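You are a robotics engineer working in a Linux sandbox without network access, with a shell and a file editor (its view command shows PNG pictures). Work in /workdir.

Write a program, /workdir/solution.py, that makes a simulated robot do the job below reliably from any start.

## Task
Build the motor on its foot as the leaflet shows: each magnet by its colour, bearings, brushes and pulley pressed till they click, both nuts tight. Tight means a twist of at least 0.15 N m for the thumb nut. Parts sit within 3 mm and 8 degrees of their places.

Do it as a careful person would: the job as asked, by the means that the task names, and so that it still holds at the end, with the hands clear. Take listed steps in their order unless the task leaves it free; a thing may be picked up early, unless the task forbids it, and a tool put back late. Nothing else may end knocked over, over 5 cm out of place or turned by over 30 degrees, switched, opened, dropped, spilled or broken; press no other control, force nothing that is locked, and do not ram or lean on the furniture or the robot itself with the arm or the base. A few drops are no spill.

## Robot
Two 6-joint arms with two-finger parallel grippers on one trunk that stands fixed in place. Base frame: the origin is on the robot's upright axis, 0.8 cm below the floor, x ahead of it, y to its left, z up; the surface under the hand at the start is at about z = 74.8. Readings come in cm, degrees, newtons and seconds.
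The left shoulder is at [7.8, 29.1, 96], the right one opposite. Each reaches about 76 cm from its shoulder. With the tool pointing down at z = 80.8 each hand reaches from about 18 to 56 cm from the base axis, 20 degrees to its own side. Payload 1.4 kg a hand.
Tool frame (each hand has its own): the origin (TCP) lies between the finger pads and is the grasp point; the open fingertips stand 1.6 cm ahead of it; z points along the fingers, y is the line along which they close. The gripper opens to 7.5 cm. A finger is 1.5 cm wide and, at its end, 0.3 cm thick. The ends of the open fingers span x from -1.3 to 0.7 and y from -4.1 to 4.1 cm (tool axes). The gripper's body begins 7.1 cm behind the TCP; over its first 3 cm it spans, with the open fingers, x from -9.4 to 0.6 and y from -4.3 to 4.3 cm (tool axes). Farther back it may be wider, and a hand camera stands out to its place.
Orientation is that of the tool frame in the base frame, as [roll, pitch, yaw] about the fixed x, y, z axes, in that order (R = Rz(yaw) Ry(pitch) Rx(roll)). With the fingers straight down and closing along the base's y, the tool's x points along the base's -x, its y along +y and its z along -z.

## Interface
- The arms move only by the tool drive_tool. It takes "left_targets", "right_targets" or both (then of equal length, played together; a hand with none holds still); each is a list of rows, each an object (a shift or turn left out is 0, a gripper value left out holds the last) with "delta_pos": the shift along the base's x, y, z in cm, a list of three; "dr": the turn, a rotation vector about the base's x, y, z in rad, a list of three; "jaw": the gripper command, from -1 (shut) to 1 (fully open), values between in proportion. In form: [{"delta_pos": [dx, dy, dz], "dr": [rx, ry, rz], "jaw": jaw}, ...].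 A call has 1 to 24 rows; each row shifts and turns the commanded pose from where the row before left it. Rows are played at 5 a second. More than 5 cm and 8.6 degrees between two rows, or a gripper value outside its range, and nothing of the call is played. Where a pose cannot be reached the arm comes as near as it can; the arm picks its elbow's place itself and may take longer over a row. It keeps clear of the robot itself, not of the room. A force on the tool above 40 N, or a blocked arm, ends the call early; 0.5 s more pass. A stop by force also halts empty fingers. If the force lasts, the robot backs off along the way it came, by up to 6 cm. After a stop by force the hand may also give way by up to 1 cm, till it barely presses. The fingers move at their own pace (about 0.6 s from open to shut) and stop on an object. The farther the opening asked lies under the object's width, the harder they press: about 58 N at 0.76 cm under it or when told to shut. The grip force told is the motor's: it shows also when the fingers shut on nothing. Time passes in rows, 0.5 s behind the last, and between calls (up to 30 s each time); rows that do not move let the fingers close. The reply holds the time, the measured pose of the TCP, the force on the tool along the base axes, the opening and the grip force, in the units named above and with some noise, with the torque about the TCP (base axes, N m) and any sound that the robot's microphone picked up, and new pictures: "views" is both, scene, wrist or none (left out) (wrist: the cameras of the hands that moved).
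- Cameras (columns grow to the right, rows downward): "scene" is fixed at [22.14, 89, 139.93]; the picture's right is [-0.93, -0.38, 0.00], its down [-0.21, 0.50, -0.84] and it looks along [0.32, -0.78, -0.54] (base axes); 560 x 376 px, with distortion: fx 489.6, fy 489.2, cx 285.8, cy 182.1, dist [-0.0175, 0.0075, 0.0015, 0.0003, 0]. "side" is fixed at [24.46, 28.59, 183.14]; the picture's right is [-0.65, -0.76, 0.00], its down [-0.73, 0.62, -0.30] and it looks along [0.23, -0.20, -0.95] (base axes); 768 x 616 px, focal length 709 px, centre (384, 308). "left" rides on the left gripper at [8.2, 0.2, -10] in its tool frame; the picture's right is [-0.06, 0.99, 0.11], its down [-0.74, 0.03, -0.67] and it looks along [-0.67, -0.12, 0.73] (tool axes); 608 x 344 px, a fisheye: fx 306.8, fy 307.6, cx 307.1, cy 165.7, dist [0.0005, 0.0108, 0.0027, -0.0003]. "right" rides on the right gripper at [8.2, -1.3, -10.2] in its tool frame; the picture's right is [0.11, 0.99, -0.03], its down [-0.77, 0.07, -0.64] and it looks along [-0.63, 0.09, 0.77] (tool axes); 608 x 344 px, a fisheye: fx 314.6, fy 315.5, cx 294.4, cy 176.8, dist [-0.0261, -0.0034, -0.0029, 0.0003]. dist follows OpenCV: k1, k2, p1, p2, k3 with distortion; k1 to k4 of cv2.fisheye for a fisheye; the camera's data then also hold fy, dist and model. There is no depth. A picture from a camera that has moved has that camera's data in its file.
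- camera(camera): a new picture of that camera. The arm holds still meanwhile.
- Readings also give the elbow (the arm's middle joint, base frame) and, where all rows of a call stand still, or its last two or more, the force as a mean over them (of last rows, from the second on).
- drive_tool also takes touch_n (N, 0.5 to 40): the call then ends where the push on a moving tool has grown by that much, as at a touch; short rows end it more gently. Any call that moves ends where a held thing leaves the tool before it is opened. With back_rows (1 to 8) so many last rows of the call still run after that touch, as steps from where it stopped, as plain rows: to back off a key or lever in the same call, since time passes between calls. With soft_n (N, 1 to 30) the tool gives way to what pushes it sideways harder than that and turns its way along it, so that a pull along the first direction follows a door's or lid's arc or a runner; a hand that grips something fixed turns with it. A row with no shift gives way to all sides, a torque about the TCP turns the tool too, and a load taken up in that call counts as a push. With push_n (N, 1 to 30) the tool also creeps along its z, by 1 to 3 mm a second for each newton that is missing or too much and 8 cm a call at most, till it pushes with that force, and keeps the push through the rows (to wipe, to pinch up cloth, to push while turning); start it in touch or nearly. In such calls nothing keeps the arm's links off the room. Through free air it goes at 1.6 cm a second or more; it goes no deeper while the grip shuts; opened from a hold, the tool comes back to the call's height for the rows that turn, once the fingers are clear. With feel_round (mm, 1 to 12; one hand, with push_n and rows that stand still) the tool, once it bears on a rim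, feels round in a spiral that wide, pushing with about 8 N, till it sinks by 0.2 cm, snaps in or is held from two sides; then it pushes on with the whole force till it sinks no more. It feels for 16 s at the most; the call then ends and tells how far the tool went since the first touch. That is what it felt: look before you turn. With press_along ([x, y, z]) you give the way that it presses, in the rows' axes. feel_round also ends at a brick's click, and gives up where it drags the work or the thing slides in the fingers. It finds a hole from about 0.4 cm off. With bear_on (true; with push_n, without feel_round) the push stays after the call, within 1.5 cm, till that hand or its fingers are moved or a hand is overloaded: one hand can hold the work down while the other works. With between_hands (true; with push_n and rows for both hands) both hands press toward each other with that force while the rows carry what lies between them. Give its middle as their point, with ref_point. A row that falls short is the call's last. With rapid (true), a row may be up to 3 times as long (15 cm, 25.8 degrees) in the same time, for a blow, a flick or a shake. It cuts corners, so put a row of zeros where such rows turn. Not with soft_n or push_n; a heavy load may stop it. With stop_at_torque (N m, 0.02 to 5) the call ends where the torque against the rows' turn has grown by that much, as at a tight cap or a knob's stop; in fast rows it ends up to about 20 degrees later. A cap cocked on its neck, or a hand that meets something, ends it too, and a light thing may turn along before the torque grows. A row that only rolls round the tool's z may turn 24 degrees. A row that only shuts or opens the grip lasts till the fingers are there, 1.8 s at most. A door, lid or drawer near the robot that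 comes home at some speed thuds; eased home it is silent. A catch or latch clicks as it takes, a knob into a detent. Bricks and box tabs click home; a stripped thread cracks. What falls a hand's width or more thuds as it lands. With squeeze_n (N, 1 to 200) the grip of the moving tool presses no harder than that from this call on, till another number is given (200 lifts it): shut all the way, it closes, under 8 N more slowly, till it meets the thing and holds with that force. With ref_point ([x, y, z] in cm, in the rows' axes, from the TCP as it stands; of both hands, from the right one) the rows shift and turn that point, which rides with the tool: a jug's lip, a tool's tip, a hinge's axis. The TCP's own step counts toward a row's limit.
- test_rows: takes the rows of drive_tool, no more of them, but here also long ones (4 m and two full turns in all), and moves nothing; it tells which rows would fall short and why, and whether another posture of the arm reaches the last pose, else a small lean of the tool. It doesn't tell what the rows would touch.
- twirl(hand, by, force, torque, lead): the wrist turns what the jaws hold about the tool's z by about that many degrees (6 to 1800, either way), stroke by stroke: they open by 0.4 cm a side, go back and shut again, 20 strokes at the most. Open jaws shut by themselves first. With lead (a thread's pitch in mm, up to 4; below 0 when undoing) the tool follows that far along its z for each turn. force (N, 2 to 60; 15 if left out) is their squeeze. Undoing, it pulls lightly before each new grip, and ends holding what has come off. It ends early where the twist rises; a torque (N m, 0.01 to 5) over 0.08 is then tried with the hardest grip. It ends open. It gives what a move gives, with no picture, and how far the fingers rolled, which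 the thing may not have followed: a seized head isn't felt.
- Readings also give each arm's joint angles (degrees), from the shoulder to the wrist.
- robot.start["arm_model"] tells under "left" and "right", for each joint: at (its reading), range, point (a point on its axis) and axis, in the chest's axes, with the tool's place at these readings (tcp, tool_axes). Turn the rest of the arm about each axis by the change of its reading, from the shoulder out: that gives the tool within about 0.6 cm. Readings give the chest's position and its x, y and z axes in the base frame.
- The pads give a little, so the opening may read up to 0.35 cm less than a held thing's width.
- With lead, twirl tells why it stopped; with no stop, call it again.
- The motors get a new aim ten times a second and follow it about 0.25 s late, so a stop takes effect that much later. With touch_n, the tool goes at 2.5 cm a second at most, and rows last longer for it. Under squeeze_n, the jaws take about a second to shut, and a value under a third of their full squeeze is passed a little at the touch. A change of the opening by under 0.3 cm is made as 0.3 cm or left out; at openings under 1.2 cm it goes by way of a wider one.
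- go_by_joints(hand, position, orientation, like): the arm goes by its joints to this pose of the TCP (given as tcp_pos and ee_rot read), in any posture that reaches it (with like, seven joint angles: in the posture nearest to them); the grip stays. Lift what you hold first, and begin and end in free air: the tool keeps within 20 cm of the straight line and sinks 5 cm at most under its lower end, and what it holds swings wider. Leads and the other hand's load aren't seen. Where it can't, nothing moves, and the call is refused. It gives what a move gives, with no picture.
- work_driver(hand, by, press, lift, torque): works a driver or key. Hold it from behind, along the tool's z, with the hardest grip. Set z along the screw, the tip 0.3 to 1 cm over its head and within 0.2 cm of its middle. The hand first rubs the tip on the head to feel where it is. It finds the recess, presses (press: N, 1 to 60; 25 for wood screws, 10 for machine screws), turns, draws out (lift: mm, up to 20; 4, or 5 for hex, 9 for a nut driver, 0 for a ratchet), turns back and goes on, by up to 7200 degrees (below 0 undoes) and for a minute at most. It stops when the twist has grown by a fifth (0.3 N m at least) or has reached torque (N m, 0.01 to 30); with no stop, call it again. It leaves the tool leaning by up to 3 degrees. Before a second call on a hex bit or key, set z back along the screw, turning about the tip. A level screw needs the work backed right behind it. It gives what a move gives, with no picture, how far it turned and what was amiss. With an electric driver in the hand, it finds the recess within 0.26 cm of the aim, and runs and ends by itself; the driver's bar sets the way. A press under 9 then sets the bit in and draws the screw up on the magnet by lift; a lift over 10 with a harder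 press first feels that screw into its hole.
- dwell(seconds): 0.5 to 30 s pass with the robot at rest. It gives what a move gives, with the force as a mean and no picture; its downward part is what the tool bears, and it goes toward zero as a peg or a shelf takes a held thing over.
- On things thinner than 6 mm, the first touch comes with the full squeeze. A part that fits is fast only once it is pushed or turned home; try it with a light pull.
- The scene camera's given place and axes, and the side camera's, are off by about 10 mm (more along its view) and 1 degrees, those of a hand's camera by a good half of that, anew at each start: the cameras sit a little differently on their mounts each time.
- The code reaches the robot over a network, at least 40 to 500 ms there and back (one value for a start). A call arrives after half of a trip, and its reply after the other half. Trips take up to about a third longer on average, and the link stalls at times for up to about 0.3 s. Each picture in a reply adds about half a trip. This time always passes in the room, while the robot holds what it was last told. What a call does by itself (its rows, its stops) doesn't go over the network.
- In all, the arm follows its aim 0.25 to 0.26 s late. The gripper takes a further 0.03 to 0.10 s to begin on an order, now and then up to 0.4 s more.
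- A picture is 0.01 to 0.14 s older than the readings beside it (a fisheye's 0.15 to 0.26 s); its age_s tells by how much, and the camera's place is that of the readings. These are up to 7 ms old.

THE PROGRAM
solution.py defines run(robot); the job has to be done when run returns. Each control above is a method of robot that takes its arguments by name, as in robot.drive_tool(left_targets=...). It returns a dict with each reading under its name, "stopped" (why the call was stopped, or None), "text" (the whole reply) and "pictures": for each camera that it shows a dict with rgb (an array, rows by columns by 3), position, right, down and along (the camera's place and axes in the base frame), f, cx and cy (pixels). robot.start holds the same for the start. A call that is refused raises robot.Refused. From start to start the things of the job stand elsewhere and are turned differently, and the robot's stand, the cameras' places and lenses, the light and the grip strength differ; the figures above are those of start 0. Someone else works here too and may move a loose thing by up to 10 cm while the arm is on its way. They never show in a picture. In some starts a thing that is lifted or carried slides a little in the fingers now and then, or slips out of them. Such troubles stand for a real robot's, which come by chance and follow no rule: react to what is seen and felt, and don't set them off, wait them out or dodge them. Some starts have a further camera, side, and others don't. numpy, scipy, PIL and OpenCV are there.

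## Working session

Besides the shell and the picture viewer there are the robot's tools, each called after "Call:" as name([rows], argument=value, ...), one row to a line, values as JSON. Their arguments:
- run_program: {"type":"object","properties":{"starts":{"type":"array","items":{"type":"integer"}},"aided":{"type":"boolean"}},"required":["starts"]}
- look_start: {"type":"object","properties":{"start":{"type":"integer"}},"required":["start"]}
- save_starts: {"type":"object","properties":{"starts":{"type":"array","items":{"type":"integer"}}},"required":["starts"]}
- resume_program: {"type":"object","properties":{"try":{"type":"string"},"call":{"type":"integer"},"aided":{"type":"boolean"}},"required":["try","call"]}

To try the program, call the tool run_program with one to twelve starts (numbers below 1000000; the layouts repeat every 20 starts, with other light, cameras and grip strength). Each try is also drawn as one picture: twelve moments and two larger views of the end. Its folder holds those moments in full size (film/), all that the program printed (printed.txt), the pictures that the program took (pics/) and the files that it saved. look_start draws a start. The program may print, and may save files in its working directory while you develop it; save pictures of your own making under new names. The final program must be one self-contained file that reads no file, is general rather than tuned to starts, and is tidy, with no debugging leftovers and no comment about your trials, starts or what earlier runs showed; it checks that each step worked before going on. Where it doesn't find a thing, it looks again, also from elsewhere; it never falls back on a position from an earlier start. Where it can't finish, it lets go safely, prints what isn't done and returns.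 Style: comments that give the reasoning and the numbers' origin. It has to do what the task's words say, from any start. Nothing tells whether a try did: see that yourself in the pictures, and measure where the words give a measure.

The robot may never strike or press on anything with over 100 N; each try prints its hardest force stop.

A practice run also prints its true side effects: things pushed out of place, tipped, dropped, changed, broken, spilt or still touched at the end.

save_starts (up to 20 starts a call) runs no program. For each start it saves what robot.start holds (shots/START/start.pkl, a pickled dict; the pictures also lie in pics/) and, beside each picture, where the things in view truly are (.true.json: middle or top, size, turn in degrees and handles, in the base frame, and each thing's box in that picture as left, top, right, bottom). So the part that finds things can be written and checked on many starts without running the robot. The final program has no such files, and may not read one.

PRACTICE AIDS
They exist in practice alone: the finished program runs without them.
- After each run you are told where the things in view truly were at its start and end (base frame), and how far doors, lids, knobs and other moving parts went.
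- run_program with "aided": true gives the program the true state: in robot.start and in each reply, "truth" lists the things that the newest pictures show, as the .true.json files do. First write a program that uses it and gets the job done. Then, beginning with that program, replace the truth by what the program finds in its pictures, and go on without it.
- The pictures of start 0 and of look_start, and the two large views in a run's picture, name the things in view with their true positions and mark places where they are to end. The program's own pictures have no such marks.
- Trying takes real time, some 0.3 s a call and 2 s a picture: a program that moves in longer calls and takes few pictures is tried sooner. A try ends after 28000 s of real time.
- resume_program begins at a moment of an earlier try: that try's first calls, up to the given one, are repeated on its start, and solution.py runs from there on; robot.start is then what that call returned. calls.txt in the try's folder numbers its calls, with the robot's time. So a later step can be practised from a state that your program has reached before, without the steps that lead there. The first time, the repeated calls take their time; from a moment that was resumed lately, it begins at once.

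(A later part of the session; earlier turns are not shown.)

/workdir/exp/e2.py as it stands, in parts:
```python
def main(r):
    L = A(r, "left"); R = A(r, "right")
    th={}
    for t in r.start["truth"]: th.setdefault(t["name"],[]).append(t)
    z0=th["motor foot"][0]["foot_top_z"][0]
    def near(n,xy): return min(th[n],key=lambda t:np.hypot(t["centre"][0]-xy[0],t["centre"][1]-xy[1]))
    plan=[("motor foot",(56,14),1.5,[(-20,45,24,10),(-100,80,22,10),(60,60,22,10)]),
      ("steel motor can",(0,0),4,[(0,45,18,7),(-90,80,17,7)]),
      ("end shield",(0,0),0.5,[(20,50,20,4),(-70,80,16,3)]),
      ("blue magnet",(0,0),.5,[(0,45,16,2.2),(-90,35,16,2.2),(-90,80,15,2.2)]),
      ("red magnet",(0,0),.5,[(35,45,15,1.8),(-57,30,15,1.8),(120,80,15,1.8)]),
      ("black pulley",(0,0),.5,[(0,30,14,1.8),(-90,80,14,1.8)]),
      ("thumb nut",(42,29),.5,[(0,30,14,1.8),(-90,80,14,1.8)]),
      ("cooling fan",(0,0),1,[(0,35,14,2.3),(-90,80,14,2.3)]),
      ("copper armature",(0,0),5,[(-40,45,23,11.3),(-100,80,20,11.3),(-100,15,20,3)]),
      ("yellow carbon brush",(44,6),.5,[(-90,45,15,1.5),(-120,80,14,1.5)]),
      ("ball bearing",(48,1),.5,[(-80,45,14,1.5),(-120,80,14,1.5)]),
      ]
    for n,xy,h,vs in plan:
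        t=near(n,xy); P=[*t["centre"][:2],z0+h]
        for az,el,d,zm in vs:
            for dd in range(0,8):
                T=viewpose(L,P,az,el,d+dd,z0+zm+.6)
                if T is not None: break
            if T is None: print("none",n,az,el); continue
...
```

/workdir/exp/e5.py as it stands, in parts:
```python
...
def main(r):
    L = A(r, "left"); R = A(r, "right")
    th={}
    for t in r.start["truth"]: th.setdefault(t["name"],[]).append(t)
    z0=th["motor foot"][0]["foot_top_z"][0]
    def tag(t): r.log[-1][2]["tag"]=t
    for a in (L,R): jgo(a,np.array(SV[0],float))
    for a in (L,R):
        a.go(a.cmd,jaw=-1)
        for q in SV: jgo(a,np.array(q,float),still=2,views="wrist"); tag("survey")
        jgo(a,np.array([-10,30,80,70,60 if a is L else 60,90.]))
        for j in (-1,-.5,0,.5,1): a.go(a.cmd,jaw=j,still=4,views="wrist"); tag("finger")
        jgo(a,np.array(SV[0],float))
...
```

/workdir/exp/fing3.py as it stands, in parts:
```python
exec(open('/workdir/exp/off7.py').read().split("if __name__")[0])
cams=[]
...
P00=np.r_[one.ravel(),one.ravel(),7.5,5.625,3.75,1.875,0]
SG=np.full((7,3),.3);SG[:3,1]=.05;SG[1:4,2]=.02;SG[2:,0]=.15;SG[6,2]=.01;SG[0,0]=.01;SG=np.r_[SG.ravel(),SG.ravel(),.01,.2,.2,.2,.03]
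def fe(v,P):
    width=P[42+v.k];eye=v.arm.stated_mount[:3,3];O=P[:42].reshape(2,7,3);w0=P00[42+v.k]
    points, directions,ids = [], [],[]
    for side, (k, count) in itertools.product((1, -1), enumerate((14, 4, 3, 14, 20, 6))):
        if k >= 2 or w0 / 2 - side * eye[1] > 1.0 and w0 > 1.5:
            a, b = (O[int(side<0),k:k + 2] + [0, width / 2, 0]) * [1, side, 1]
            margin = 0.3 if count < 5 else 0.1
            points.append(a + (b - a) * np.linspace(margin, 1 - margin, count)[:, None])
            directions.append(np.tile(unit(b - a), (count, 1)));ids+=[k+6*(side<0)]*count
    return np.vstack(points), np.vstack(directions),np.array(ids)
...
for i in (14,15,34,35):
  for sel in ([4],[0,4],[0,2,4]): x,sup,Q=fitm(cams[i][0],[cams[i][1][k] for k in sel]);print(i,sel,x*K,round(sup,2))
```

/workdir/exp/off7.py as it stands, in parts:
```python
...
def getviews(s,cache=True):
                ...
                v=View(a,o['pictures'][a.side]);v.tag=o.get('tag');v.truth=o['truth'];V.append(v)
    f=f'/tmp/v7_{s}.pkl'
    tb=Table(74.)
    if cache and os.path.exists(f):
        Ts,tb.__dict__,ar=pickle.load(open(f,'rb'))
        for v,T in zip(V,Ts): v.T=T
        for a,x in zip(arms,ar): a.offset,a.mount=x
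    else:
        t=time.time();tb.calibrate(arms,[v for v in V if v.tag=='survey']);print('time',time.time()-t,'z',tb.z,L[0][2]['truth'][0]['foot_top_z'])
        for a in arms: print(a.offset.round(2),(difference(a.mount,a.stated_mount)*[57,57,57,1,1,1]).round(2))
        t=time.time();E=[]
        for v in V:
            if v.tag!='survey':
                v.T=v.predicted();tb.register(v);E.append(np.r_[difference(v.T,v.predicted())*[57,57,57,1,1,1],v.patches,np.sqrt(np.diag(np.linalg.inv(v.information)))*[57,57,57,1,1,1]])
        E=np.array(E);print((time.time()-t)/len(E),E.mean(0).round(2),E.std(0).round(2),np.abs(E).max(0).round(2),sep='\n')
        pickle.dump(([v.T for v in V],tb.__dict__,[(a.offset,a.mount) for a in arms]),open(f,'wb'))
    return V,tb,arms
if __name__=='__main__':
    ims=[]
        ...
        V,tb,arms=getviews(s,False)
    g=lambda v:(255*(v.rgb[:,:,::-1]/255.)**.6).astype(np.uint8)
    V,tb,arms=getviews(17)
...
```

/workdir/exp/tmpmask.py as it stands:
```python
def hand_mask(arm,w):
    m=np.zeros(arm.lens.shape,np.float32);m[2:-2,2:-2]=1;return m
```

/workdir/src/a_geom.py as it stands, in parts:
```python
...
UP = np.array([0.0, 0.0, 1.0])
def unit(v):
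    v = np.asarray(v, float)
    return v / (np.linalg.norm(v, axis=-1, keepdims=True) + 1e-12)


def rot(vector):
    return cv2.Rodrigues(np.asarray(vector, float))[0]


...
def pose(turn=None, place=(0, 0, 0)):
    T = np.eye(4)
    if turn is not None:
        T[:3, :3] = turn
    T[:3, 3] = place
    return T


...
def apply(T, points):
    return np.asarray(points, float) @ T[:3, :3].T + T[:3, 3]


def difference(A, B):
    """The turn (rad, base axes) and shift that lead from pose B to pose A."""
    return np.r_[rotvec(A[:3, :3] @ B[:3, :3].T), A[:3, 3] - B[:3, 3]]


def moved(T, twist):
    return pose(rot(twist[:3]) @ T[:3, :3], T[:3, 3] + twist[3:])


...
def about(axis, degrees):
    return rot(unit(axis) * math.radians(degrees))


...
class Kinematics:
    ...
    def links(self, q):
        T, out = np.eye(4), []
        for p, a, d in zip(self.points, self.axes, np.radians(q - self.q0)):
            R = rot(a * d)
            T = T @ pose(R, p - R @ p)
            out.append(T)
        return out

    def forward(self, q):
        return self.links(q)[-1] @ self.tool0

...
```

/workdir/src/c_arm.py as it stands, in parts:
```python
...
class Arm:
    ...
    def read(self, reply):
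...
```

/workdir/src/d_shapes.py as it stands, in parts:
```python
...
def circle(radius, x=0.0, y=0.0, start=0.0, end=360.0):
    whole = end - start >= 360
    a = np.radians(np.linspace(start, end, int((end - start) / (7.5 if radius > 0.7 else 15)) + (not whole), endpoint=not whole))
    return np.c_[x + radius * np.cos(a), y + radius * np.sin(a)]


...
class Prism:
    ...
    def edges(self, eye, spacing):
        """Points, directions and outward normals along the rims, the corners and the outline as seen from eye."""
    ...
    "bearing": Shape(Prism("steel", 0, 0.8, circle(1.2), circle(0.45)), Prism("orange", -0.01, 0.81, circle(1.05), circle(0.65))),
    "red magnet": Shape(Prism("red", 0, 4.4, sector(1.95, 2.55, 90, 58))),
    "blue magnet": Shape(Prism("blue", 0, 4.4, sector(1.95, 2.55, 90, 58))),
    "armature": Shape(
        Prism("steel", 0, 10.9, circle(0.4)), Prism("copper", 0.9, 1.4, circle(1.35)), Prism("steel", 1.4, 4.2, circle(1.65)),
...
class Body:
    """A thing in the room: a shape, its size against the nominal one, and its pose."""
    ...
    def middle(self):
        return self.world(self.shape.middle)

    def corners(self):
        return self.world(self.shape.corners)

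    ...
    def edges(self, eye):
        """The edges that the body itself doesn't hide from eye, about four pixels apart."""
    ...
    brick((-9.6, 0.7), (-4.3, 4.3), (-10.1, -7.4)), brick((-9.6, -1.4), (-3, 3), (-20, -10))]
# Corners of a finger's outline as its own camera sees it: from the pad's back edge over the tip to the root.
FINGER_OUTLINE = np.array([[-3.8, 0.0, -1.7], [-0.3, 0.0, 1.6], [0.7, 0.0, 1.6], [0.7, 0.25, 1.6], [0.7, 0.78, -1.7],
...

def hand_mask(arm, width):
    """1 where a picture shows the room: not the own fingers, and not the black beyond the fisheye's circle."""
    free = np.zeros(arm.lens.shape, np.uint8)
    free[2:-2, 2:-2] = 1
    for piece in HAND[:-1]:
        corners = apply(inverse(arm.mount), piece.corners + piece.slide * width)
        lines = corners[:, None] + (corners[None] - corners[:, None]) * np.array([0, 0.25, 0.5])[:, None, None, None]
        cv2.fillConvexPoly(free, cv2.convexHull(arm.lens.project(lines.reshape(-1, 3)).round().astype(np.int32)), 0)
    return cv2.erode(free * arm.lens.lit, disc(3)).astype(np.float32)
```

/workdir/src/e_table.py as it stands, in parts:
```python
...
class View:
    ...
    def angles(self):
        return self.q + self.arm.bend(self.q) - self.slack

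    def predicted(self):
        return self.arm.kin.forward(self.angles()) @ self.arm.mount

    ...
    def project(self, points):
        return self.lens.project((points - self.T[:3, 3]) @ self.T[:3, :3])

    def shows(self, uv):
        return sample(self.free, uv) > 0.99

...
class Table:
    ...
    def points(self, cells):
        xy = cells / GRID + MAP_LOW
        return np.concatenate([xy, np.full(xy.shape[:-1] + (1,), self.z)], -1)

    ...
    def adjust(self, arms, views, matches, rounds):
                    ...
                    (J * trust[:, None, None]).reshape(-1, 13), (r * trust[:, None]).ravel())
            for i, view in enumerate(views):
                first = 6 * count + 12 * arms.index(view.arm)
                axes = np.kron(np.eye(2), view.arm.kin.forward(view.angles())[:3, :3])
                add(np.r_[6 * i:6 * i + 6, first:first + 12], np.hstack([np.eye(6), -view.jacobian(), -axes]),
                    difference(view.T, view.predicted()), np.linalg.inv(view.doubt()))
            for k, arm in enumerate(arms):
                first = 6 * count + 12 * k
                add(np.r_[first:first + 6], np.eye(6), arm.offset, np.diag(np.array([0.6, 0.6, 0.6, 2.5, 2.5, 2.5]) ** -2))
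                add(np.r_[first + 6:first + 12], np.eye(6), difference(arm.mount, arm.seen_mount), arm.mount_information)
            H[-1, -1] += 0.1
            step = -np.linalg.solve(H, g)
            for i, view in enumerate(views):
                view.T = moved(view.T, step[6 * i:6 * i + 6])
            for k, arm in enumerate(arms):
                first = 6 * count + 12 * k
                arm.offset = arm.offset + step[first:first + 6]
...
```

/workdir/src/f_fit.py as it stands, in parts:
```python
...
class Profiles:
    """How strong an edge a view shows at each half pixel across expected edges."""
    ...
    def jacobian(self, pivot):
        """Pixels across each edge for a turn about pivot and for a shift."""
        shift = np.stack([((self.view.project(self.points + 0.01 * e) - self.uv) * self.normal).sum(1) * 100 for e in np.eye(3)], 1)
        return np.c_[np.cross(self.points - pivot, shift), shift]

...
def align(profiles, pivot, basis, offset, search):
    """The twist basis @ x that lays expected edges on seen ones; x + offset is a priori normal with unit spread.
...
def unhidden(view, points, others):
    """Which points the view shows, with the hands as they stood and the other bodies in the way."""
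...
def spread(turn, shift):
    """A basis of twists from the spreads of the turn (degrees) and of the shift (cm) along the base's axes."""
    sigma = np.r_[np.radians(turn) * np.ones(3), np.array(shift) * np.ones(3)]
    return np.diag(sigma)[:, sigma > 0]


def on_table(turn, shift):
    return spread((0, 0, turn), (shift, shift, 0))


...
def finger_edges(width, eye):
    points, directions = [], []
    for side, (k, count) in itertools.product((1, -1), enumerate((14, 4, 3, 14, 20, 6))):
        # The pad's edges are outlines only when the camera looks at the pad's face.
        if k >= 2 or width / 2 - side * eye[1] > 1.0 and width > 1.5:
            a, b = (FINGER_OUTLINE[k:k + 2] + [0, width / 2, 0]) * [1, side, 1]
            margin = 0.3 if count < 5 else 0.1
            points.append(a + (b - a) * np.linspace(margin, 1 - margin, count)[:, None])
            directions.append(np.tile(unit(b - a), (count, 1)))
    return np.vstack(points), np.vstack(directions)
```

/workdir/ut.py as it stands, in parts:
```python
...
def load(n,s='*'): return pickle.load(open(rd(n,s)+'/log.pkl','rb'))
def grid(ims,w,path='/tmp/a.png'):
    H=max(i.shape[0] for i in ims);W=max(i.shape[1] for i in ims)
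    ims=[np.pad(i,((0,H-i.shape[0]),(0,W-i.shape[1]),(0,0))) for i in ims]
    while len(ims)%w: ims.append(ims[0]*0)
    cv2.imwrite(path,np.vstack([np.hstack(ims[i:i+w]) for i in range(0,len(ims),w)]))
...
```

```bash
cd /workdir && export OMP_NUM_THREADS=1 && sed -i 's/width=P\[42+v.k\];/width=P[46] if v.k==4 else v.width;/; s/.01,.2,.2,.2,.03\]/.01,.2,.2,.2,.3]/; s/for sel in (\[4\],\[0,4\],\[0,2,4\])/for sel in ([4],[0,4],[1,4],[1,2,3,4])/' exp/fing3.py && python exp/fing3.py
```

```text
[0.0, 1.89, 3.81, 5.59, 7.51]
[0.0, 1.89, 3.7, 5.59, 7.51]
[0.0, 1.9, 3.8, 5.6, 7.5]
[0.0, 1.9, 3.7, 5.6, 7.5]
sup [0.57 0.62 0.62 0.63 0.8  0.82 0.88]
rms 0.13426524666941314
sup [0.73 0.73 0.74 0.77 0.79 0.81 0.87]
rms 0.12580675603703395
sup [0.73 0.73 0.75 0.77 0.79 0.81 0.87]
rms 0.11605295173939384
sup [0.74 0.74 0.75 0.78 0.79 0.81 0.87]
rms 0.11460542546951583
[[-3.8, 0.13, -2.18], [-0.56, -0.03, 1.57], [0.62, 0.01, 1.62], [0.65, 0.27, 1.64], [0.65, 0.76, -1.08], [0.69, 2.51, -5.32], [0.61, 2.4, -6.5]]
[[-3.8, 0.12, -2.25], [-0.57, -0.0, 1.56], [0.61, 0.03, 1.6], [0.66, 0.28, 1.62], [0.63, 0.78, -1.08], [0.66, 2.41, -5.1], [1.12, 2.05, -6.5]]
[ 7.5    5.625  3.75   1.875 -0.224]
[ 0.091  0.028 -0.075 -0.015  0.047  0.118] [0.344 0.344 0.415 0.378 0.356 0.615]
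14 [4] [-0.185  0.308 -0.208  0.023 -0.147 -0.134] 0.83
14 [0, 4] [-0.393  0.191 -0.543  0.052 -0.247 -0.119] 0.79
14 [1, 4] [-0.399  0.247 -0.54   0.043 -0.246 -0.134] 0.8
14 [1, 2, 3, 4] [-0.386  0.262 -0.512  0.036 -0.239 -0.124] 0.8
15 [4] [ 0.115  0.015 -0.627  0.339  0.833 -0.23 ] 0.72
15 [0, 4] [ 0.143 -0.016 -0.606  0.34   0.841 -0.219] 0.73
15 [1, 4] [ 0.173  0.005 -0.577  0.336  0.851 -0.227] 0.74
15 [1, 2, 3, 4] [ 0.149 -0.026 -0.63   0.336  0.837 -0.211] 0.74
34 [4] [ 0.527 -0.06  -0.045 -0.379  0.275  1.172] 0.85
34 [0, 4] [ 0.467 -0.125 -0.144 -0.371  0.247  1.19 ] 0.83
34 [1, 4] [ 0.498 -0.107 -0.093 -0.372  0.261  1.185] 0.83
34 [1, 2, 3, 4] [ 0.502 -0.115 -0.085 -0.368  0.264  1.181] 0.82
35 [4] [-0.395  0.3   -0.272  0.43   0.055 -0.178] 0.8
35 [0, 4] [-0.265  0.268 -0.054  0.434  0.12  -0.159] 0.78
35 [1, 4] [-0.268  0.285 -0.075  0.435  0.115 -0.172] 0.81
35 [1, 2, 3, 4] [-0.273  0.301 -0.093  0.43   0.112 -0.168] 0.81
```

```bash
cd /workdir && export OMP_NUM_THREADS=1 && python - <<'E'
s=open('src/d_shapes.py').read()
i=s.index('# Corners of a finger');j=s.index('def hand_mask')
s=s[:i]+'''# Corners of the two fingers' outlines as their own camera sees them: from the pad's back edge over the tip to the root.
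FINGER_OUTLINES = {side: np.array([[-3.8, 0.12, -2.22], [-0.57, -0.01, 1.57], [0.62, 0.02, 1.61], [0.65, 0.27, 1.63],
                                   [0.64, 0.77, -1.08], *root])
                   for side, root in ((1, [[0.69, 2.51, -5.32], [0.61, 2.4, -6.5]]), (-1, [[0.66, 2.41, -5.1], [1.12, 2.05, -6.5]]))}
SHUT = -0.22                           # the pads give when they meet, though the opening reads 0


'''+s[j:]
open('src/d_shapes.py','w').write(s)
s=open('src/f_fit.py').read()
s=s.replace('FINGER_OUTLINE[k','FINGER_OUTLINES[side][k')
s+='''

def find_mount(arm, views):
    """Where the camera truly sits on the hand: the fingers, open and shut, are its calibration target."""
    basis, x, eye = spread(0.45, (0.45, 0.45, 0.65)), np.zeros(6), arm.stated_mount[:3, 3]
    for reach in (50, 50, 4, 4, 4):
        profiles = []
        for view in views:
            view.T = moved(arm.stated_mount, basis @ x)
            profiles.append(Profiles(view, *finger_edges(view.width if view.width > 0.05 else SHUT, eye), reach))
        step, doubt, support = align(profiles, eye, -basis, x, reach > 4)
        x = x + step
    if support < 0.4:
        x, doubt = 0 * x, np.eye(6)
    arm.mount = arm.seen_mount = moved(arm.stated_mount, basis @ x)
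    arm.mount_information = np.linalg.inv(basis @ doubt @ basis.T + np.diag(POSE_DOUBT ** 2))
    for view in views:
        view.T = view.predicted()
    return support
'''
open('src/f_fit.py','w').write(s)
s=open('exp/off7.py').read()
s=s.replace("        t=time.time();tb.calibrate","        for a in arms: print('mount',find_mount(a,[v for v in V if v.arm is a and v.tag=='survey'][::3]+[v for v in V if v.arm is a and v.tag=='finger'][-1:]))\n        for v in V: v.T=v.predicted()\n        t=time.time();tb.calibrate")
s=s[:s.index("    g=lambda")]
open('exp/off7.py','w').write(s)
E
python exp/off7.py
```

```text
mount 0.7992013143116016
mount 0.7516440983326018
time 24.782002210617065 z 72.71592994263521 [73.2, 82.7]
[-1.65  0.58  0.55  1.96  1.34  0.4 ] [ 0.42 -0.37 -0.12 -0.4   0.24  1.24]
[ 1.87  0.3   0.32 -2.87 -0.64 -2.58] [-0.29  0.13 -0.02  0.43  0.14 -0.13]
0.13957383758143374
[ -0.04  -0.07  -0.08   0.1   -0.02   0.04 100.77   0.05   0.04   0.05   0.02   0.03   0.02]
[ 0.39  0.27  0.32  0.09  0.13  0.11 45.01  0.06  0.06  0.09  0.02  0.03  0.03]
[  1.03   0.86   0.91   0.36   0.38   0.28 179.     0.26   0.3    0.35   0.11   0.13   0.11]
mount 0.7498436065593499
mount 0.7331391273950069
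time 18.717874765396118 z 75.61998568682554 [74.8, 84.8]
[ 2.28 -0.25 -1.82 -2.01 -0.28  1.55] [-0.48  0.11 -0.56 -0.04 -0.24 -0.11]
[-3.16 -0.26 -0.75  2.84 -2.12 -1.23] [ 0.09 -0.24 -0.51  0.25  0.84 -0.2 ]
0.14412501583928647
[-0.08 -0.05 -0.06 -0.1  -0.02  0.07 88.01  0.06  0.06  0.05  0.03  0.03  0.02]
[ 0.33  0.19  0.37  0.18  0.26  0.13 43.24  0.07  0.06  0.08  0.02  0.03  0.02]
[  1.03   0.5    2.34   0.5    0.71   0.33 180.     0.37   0.29   0.35   0.13   0.14   0.11]
```

```bash
cd /workdir && export OMP_NUM_THREADS=1 && cat > /tmp/t2.py <<'E'
exec(open('/workdir/exp/off7.py').read().split("if __name__")[0])
from scipy.optimize import least_squares
for s in (17,7):
    V,tb,arms=getviews(s)
    V=[v for v in V if getattr(v,'patches',99)>25]
    W=[np.linalg.cholesky(np.linalg.inv(v.doubt()+(np.linalg.inv(v.information)*4 if hasattr(v,'information') else 0))).T for v in V]
    for mode in (0,1):
      def f(p,raw=False):
        out=[]
        for v,w in zip(V,W):
            k=arms.index(v.arm);v.arm.offset=p[6*k:6*k+6]
            T=v.T.copy();c=np.array([45,0,tb.z]);T[:3,3]=c+(T[:3,3]-c)*(1+p[16]*.01);T=pose(about(UP,p[15]),p[12:15])@T
            q=v.angles();kin=v.arm.kin;L=kin.links(q);cm=apply(kin.forward(q),[-3,0,-11]);J=kin.jacobian(q,cm)[5]
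            fo=kin.jacobian(q,(apply(L[2],kin.points[2])+apply(L[3],kin.points[3]))/2)[5]*[1,1,1,0,0,0]
            tau=-(J*1.+fo*.8)*.0981
            d=difference(T,kin.forward(q+mode*tau*np.r_[0,p[17:22]])@v.arm.mount)
            out.append(d*[57,57,57,1,1,1] if raw else w@d)
        return np.array(out) if raw else np.r_[np.concatenate(out),p[:12]/2.5,p[17:]]
      r=least_squares(f,np.zeros(22),loss='soft_l1',f_scale=2);p=r.x
      print(s,mode,len(V),'cost',r.cost,'z',tb.z+p[14],'\n',p[:6],p[6:12],p[12:17],p[17:],'\n',f(p,1).std(0),'sd z',np.sqrt(np.linalg.inv(r.jac.T@r.jac)[14,14]))
E
python /tmp/t2.py
```

```text
17 0 75 cost 373.850557863895 z 73.08996799253853 
 [-1.716  0.369 -0.044  2.82   1.253  0.345] [ 1.899  0.254 -0.502 -2.063 -0.666 -2.498] [-0.059  0.039  0.374  0.047  0.03 ] [0. 0. 0. 0. 0.] 
 [0.376 0.261 0.29  0.07  0.129 0.102] sd z 0.02809235895367106
17 1 75 cost 341.2362222691829 z 73.06783810993569 
 [-1.708  0.457 -0.674  2.735  1.373  0.362] [ 1.921  0.355 -1.207 -2.141 -0.51  -2.483] [-0.066  0.041  0.352  0.055 -0.007] [-0.016  0.224 -0.082 -1.149  0.298] 
 [0.331 0.269 0.295 0.068 0.13  0.09 ] sd z 0.029905132433419256
7 0 87 cost 614.2849926509906 z 75.1206507458735 
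 [ 2.193 -0.393 -0.423 -3.279 -0.289  1.473] [-3.366 -0.173  0.241  1.882 -2.013 -1.231] [-0.001  0.025 -0.499 -0.044 -0.088] [0. 0. 0. 0. 0.] 
 [0.286 0.197 0.322 0.141 0.147 0.115] sd z 0.026049147522777996
7 1 87 cost 593.0908898675907 z 75.09964229469647 
 [ 2.206 -0.218 -1.526 -3.398 -0.283  1.483] [-3.355  0.005 -0.792  1.799 -1.954 -1.223] [-0.011  0.02  -0.52  -0.039 -0.129] [-0.034  0.338  0.14  -0.512  0.552] 
 [0.292 0.226 0.325 0.138 0.148 0.124] sd z 0.025516623435685955
```

```bash
cd /workdir && export OMP_NUM_THREADS=1 && sed -i 's/np.array(\[0.6, 0.6, 0.6, 2.5, 2.5, 2.5\])/np.array([2.5, 0.5, 0.5, 2.5, 2.5, 2.5])/' src/e_table.py && cat > exp/meas.py <<'E'
exec(open('/workdir/exp/off7.py').read().split("if __name__")[0])
KIND={'ball bearing':'bearing','black pulley':'pulley','blue magnet':'blue magnet','red magnet':'red magnet','brass spacer':'spacer','cooling fan':'fan','copper armature':'armature','end shield':'shield','motor foot':'foot','parts block':'block','steel motor can':'can','thumb nut':'nut','yellow carbon brush':'brush'}
def body_of(t,z,scale,flip=1):
    k=KIND[t['name']];R=about(UP,t['yaw'])@about([1,0,0],t['tilt']*flip*(-1 if k=='red magnet' else 1))
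    b=Body(k,pose(R),scale);b.T[:3,3]=np.array(t['centre'])-b.middle();b.T[2,3]+=z-b.corners()[:,2].min();return b
def zoom(v,bodies,half=None,n=450,P=None,draw=True,gam=.65):
    P=bodies[0].middle() if P is None else P;half=half or bodies[0].shape.radius*1.05
    c=v.T[:3,3];z=unit(P-c);x=unit(np.cross(z,UP));y=np.cross(z,x)
    g=np.linspace(-half,half,n);U,W=np.meshgrid(g,g)
    uv=v.project(P+U[...,None]*x+W[...,None]*y).astype(np.float32)
    im=cv2.remap(np.ascontiguousarray(v.rgb[:,:,::-1]),uv,None,cv2.INTER_LANCZOS4);im=(255*(im/255.)**gam).astype(np.uint8)
    for b in bodies if draw else ():
        p,_=b.edges(c);p=p[unhidden(v,p,[o for o in bodies if o is not b])]-c;p=p*(np.linalg.norm(P-c)/(p@z))[:,None]
        for a in (np.c_[p@x,p@y]/half+1)/2*(n-1): cv2.circle(im,tuple(int(k) for k in a*16),14,(255,0,255),-1,cv2.LINE_AA,4)
    return im
DATA={}
def get(name,s):
    if s not in DATA: DATA[s]=getviews(s)+(load(7,s)[0][2]['truth'],)
    V,tb,arms,tr=DATA[s];vs=[v for v in V if v.tag==name]
    sc=[t for t in tr if t['name']=='motor foot'][0]['size'][0]/12.4
    b=body_of(min([t for t in tr if t['name']==name],key=lambda t:t['centre'][0]),tb.z,sc)
    f=Fit([b],vs,on_table(3,.4),rounds=5);print(name,s,f.twist[2:5]*[57,1,1],round(f.support,2))
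    return b,vs
if __name__=='__main__':
    ims=[]
    for a in sys.argv[1:]:
        n,s=a.split(':');n=[k for k in KIND if n in k][0];b,vs=get(n,int(s))
        ims+=[zoom(v,[b]) for v in vs]
    grid(ims,4)
E
python exp/off7.py | grep time; python exp/meas.py foot:17 foot:7 arma:17 arma:7
```

```text
time 18.3568172454834 z 72.77210782695622 [73.2, 82.7]
time 14.881725788116455 z 75.45988581042944 [74.8, 84.8]
motor foot 17 [ 1.789 -0.088  1.681] 0.28
motor foot 7 [-1.919  0.795 -0.515] 0.13
copper armature 17 [ 0.777 -0.089  1.199] 0.36
copper armature 7 [ 2.138  0.09  -1.593] 0.31
```

View /tmp/a.png

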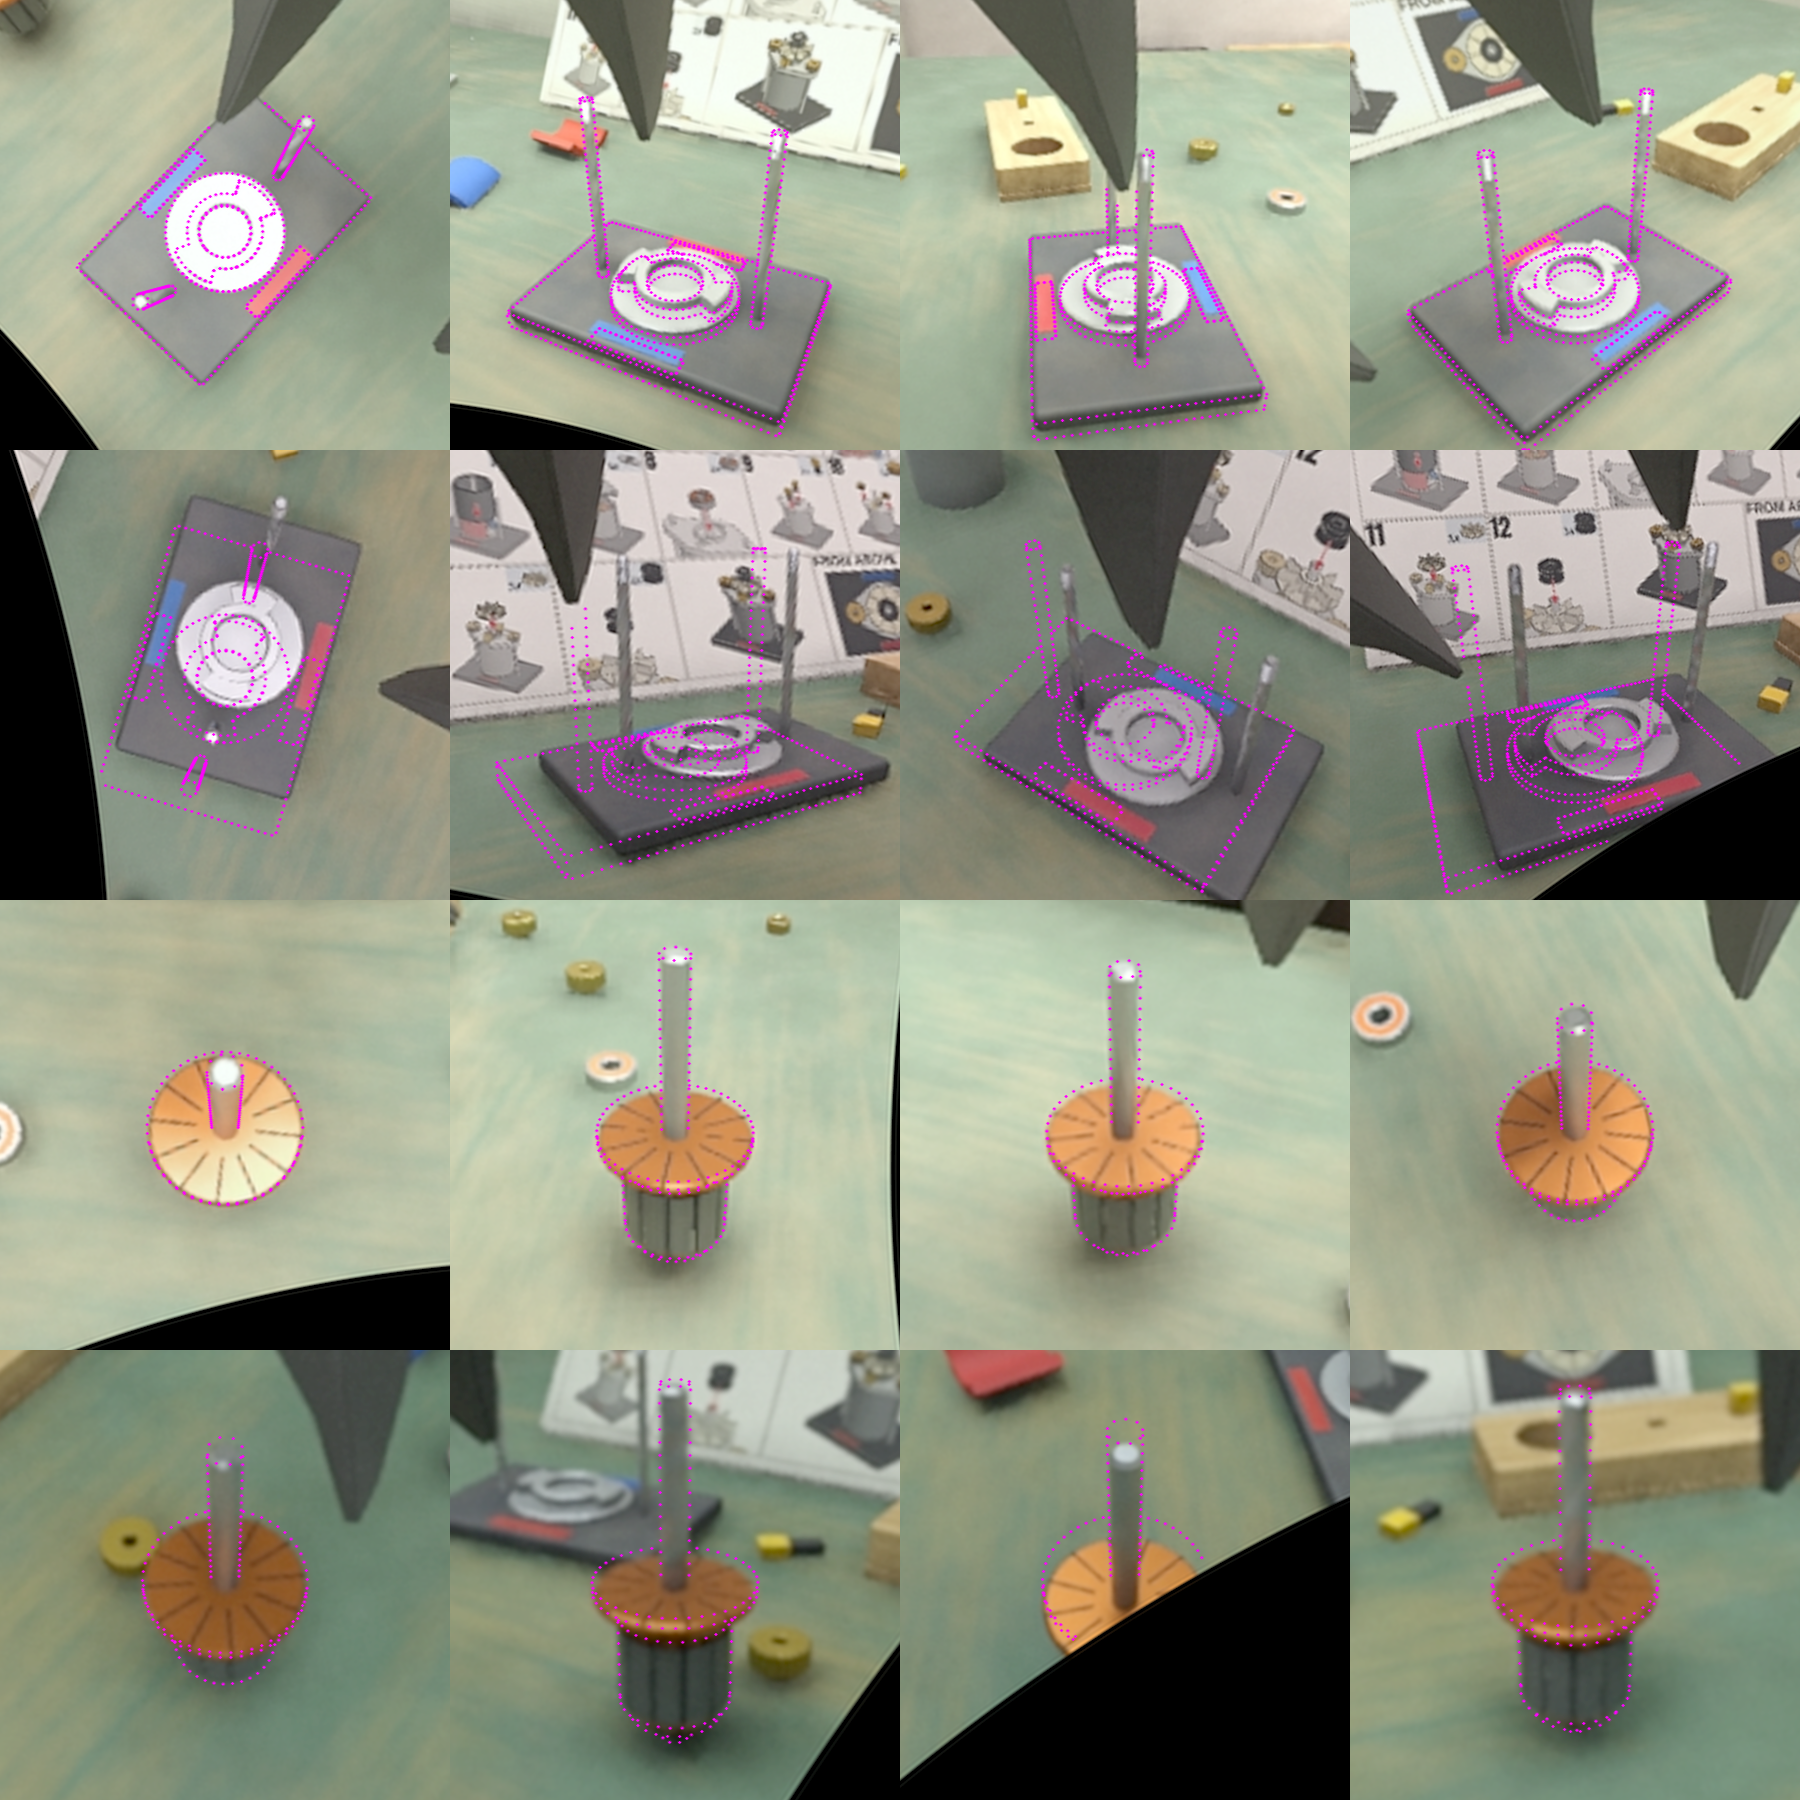

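```bash
cd /workdir && export OMP_NUM_THREADS=1 && cat > /tmp/t3.py <<'E'
exec(open('/workdir/exp/meas.py').read().rsplit("if __name__",1)[0])
for s in (17,7):
    V,tb,arms=getviews(s);tr=load(7,s)[0][2]['truth'];sc=[t for t in tr if t['name']=='motor foot'][0]['size'][0]/12.4
    print(arms[0].kin.base,arms[1].kin.base)
    for t in sorted(tr,key=lambda t:t['centre'][1]):
        if t['name'] not in ('thumb nut','ball bearing','brass spacer','black pulley','cooling fan'):continue
        out=[]
        for a in arms:
            b=body_of(t,tb.z,sc);P=b.middle();b.T=pose(about(UP,1.8 if s==17 else -2.4))@b.T
            vs=[v for v in V if v.tag=='survey' and v.arm is a and v.shows(v.project(b.middle())) and np.linalg.norm(v.T[:3,3]-P)<50]
            if not vs: out.append('-');continue
            f=Fit([b],vs,on_table(0,.7),rounds=5);out.append(f'{(b.middle()-P)[:2].round(2)} {f.support:.2f} {len(vs)}')
        print(s,t['name'][:8],t['centre'][:2],out)
E
python /tmp/t3.py
```

```text
[ 6.   30.01 91.91] [  6.   -29.99  91.91]
17 brass sp [35.8, -22.9] ['[0.91 1.02] 0.50 1', '[0.86 1.05] 0.65 6']
17 thumb nu [52.1, -19.2] ['[0.7  1.69] 0.53 3', '[0.68 1.64] 0.66 3']
17 thumb nu [45.8, -12.6] ['[0.51 1.42] 0.50 3', '[0.52 1.39] 0.62 5']
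17 ball bea [42.3, -4.3] ['[0.2  1.28] 0.49 4', '[0.19 1.27] 0.48 5']
17 ball bea [37.2, 14.1] ['[-0.49  1.18] 0.46 6', '[-0.48  1.17] 0.42 2']
17 black pu [44.7, 27.1] ['[-0.92  1.42] 0.52 5', '[-0.93  1.44] 0.57 2']
17 cooling  [52.7, 33.9] ['[-1.18  1.84] 0.43 2', '-']
[ 5.988 29.992 91.91 ] [  6.012 -30.008  91.91 ]
7 brass sp [62.2, -31.8] ['[-1.02 -2.25] 0.62 1', '[-1.02 -2.26] 0.56 2']
7 ball bea [37.2, -22.1] ['[-0.33 -1.31] 0.49 1', '[-0.37 -1.33] 0.40 7']
7 thumb nu [46.8, -10.8] ['[ 0.   -1.68] 0.41 4', '[-0.02 -1.74] 0.39 4']
7 ball bea [30.3, -7.2] ['[ 0.29 -1.11] 0.44 3', '[ 0.27 -1.15] 0.45 5']
7 cooling  [42.5, 18.1] ['[ 1.25 -1.79] 0.49 7', '[ 1.25 -1.84] 0.46 3']
7 thumb nu [55.3, 18.6] ['[ 1.21 -2.28] 0.53 2', '[ 1.19 -2.31] 0.52 3']
7 black pu [42.8, 30.7] ['[ 1.8  -1.81] 0.55 4', '[ 1.83 -1.76] 0.46 1']
```

```bash
cd /workdir && export OMP_NUM_THREADS=1 && cat > /tmp/t2.py <<'E'
exec(open('/workdir/exp/off7.py').read().split("if __name__")[0])
from scipy.optimize import least_squares
for s in (17,7):
    V0,tb,arms=getviews(s)
    G=pose(None,[6,0,0])@pose(about(UP,-2.07 if s==17 else 2.5),[-.03,-.02,73.2-tb.z] if s==17 else [-.5,.1,74.8-tb.z])@pose(None,[-6,0,0])
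    for a in arms:
     V=[v for v in V0 if v.arm is a]
     W=[np.linalg.cholesky(np.linalg.inv(v.doubt())).T for v in V]
     for mode in (0,1):
      def f(p,raw=False):
        out=[];a.offset=p[:6]
        B=pose(None,a.kin.base)@pose(rot(np.radians([p[9],p[10],0])),p[6:9])@pose(None,-a.kin.base)
        for v,w in zip(V,W):
            d=difference(G@v.T,B@a.kin.forward(v.angles()+mode*v.slack/PLAY*p[11:17])@a.mount)
            out.append(d*[57,57,57,1,1,1] if raw else w@d)
        return np.array(out) if raw else np.r_[np.concatenate(out),p/2.5]
      r=least_squares(f,np.zeros(17),loss='soft_l1',f_scale=2);p=r.x
      print(s,a.side,mode,len(V),'cost %.0f'%r.cost,p[:6],p[6:9],p[9:11],p[11:] if mode else '','\n    ',np.median(np.abs(f(p,1)),0)*1.5)
E
python /tmp/t2.py
```

```text
17 left 0 56 cost 196 [0.309 1.131 0.127 2.849 1.23  0.258] [ 1.271 -0.131  0.018] [-0.155 -1.011]  
     [0.224 0.259 0.288 0.062 0.082 0.057]
17 left 1 56 cost 175 [0.265 1.073 0.064 2.917 1.196 0.245] [ 1.281 -0.134 -0.03 ] [-0.118 -1.007] [ 0.109  0.005  0.094 -0.044  0.039  0.021] 
     [0.214 0.258 0.237 0.05  0.09  0.051]
17 right 0 19 cost 31 [-0.23   0.52  -0.333 -2.146 -0.754 -2.519] [-1.004 -0.021  0.107] [-0.029 -0.397]  
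     [0.154 0.142 0.163 0.062 0.077 0.029]
17 right 1 19 cost 23 [-0.24   0.368 -0.315 -2.119 -0.791 -2.486] [-0.986 -0.04   0.098] [-0.087 -0.296] [ 0.076  0.006 -0.053  0.089  0.081 -0.123] 
     [0.137 0.075 0.148 0.06  0.056 0.027]
7 left 0 48 cost 245 [-0.201 -0.072 -0.297 -3.602 -0.396  1.639] [-1.803  0.203 -0.127] [ 0.08  -0.208]  
     [0.233 0.155 0.223 0.099 0.084 0.07 ]
7 left 1 48 cost 229 [-0.193 -0.166 -0.114 -3.756 -0.422  1.645] [-1.781  0.193 -0.076] [ 0.107 -0.225] [ 0.061  0.075 -0.114 -0.053  0.046  0.024] 
     [0.203 0.201 0.217 0.109 0.067 0.059]
7 right 0 39 cost 175 [-0.622  0.357  0.03   2.042 -2.218 -1.04 ] [ 0.892 -0.115 -0.398] [-0.073 -0.631]  
     [0.154 0.174 0.292 0.098 0.148 0.071]
7 right 1 39 cost 161 [-0.615  0.229  0.077  2.041 -2.215 -1.049] [ 0.896 -0.107 -0.39 ] [-0.094 -0.518] [ 0.105  0.    -0.014  0.038  0.13  -0.007] 
     [0.142 0.191 0.232 0.099 0.102 0.073]
```

```bash
cd /workdir && export OMP_NUM_THREADS=1 && cat exp/e4.py | head -40; cat exp/ba2.py; ls /tmp/*.pkl
```

```text
def jgo(a,q,still=0,**k):
    qa=a.k.solve(a.cmd)[0]
    n=int(max(np.abs((q-qa)*[1.3,1.3,1.3,1,1,1]).sum()/7.5,1))+1
    qs=[qa+(q-qa)*t for t in np.linspace(0,1,n+1)[1:]]+[q]*still
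    while len(qs)>24: play(a,qs[:24]); qs=qs[24:]
    return play(a,qs,**k)
def main(r):
    L = A(r, "left"); R = A(r, "right")
    rng=np.random.default_rng(0)
    for a,b,sg in ((L,R,1),(R,L,-1)):
        jgo(b,b.k.solve(pose(DOWN,[28,-42*sg,99]))[0])
        C = inverse(reading(r.start,a.side)) @ campose(r.start["pictures"][a.side])
        qs=[]
        while len(qs)<(36 if sg>0 else 20):
            T=pose(rot(np.r_[rng.normal(0,.4,2),0])@about(UP,rng.uniform(-120,120))@DOWN,[rng.uniform(30,60),sg*rng.uniform(-5,40),rng.uniform(91,102)])
            q,m=a.k.solve(T); c=T@C
            hit=c[:3,3]+c[:3,2]*(74-c[2,3])/c[2,2]
            if m>5 and c[2,2]<-.5 and 35<hit[0]<85 and abs(hit[1]-5)<25: qs.append(q)
        q=a.k.solve(a.cmd)[0]
        while qs:
            q=qs.pop(int(np.argmin([np.abs(x-q).sum() for x in qs])))
            jgo(a,q,still=2,views="wrist")
    q0=R.k.solve(pose(about(UP,10)@DOWN,[42,-8,90]))[0]
    jgo(R,q0,still=2,views="wrist")
    for j in (3,4,0):
        for d in (1.5,2.2,3,.5,-.2,-1,-2):
            q=q0.copy(); q[j]+=d; play(R,[q,q],views="wrist")
    q=play(R,[q0,q0])
    band=np.array([.55,1.1,.95,.95,.58,.75])
    for i in range(90):
        p=band*rng.uniform(.8,2.6,6)*rng.choice([-1,1],6)
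        if i>=30: p[:3]=0
        q1=play(R,[q+p]*(1 if i<60 else 2)+[q]); r.log[-1][2]["pulse"]=(p,q1-q); q=q1
import sys;sys.path.insert(0,'/workdir')
from ut import *
exec(open('/workdir/src/a_geom.py').read()+open('/workdir/src/b_view.py').read())
from scipy.optimize import least_squares
for s in (3,17):
  V=pickle.load(open(f'/tmp/ba{s}.pkl','rb'));st=load(6,s)[0][2];Z=st['truth'][0]['foot_top_z'][0]
  K={a:Kinematics(st,a) for a in('left','right')}
  for i,v in enumerate(V): v['M']=inverse(K[v['a']].forward(v['q']))@v['C0'];v['dir']=np.sign(v['q']-V[i-1]['q'])
  U=V[1:36]+V[37:57]
  tw=lambda x:pose(rot(np.radians(x[:3])),x[3:6])
  def res(x,use,U=U,prior=True):
    out=[];G=tw(np.r_[0,0,x[0],x[1:4]])
    for v in U:
        p=x[5:].reshape(2,-1,6)[int(v['a']=='right')]*use[:,None]
        dq=p[0]+p[2]*v['tau']+p[3]*np.tanh(v['tau']/.08)+p[4]*v['dir']+p[6]*(v['q']-[20,45,80,60,90,0])/50
        B=pose(None,K[v['a']].base)
        C=G@B@tw(p[5])@inverse(B)@K[v['a']].forward(v['q']+dq)@tw(p[1])@v['M'];c=(v['C'][:3,3]-[45,0,Z])*(1+x[4]/100)+[45,0,Z]
        out.append(np.r_[np.degrees(rotvec(v['C'][:3,:3]@C[:3,:3].T))*.3,c-C[:3,3]])
    return np.r_[np.ravel(out),x*.02] if prior else np.array(out)
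  for use in ([1,1,0,0,0,0,0],[1,1,1,0,0,0,0],[1,1,1,1,0,0,0],[1,1,1,1,1,1,1]):
    use=np.array(use);r=least_squares(res,np.zeros(5+84),args=(use,),max_nfev=5);e=res(r.x,use,prior=False)
    print(s,use,'rms deg',(e[:,:3].std(0)/.3).round(2),'cm',e[:,3:].std(0).round(3),'glob',r.x[:5].round(2))
    if use.sum() in(3,7):
      for k,n in enumerate('off mount sag play dir base gain'.split()):
        if use[k]: print('   ',n,r.x[5:].reshape(2,-1,6)[:,k].round(2).tolist())
    if use.sum()==3: e2=res(r.x,use,V[56:],False);print('   steps sd',(e2.std(0)/[.3,.3,.3,1,1,1]).round(3))
  print('tau sd',np.std([v['tau'] for v in U],0))
/tmp/ba17.pkl
/tmp/ba3.pkl
/tmp/v7_17.pkl
/tmp/v7_7.pkl
```

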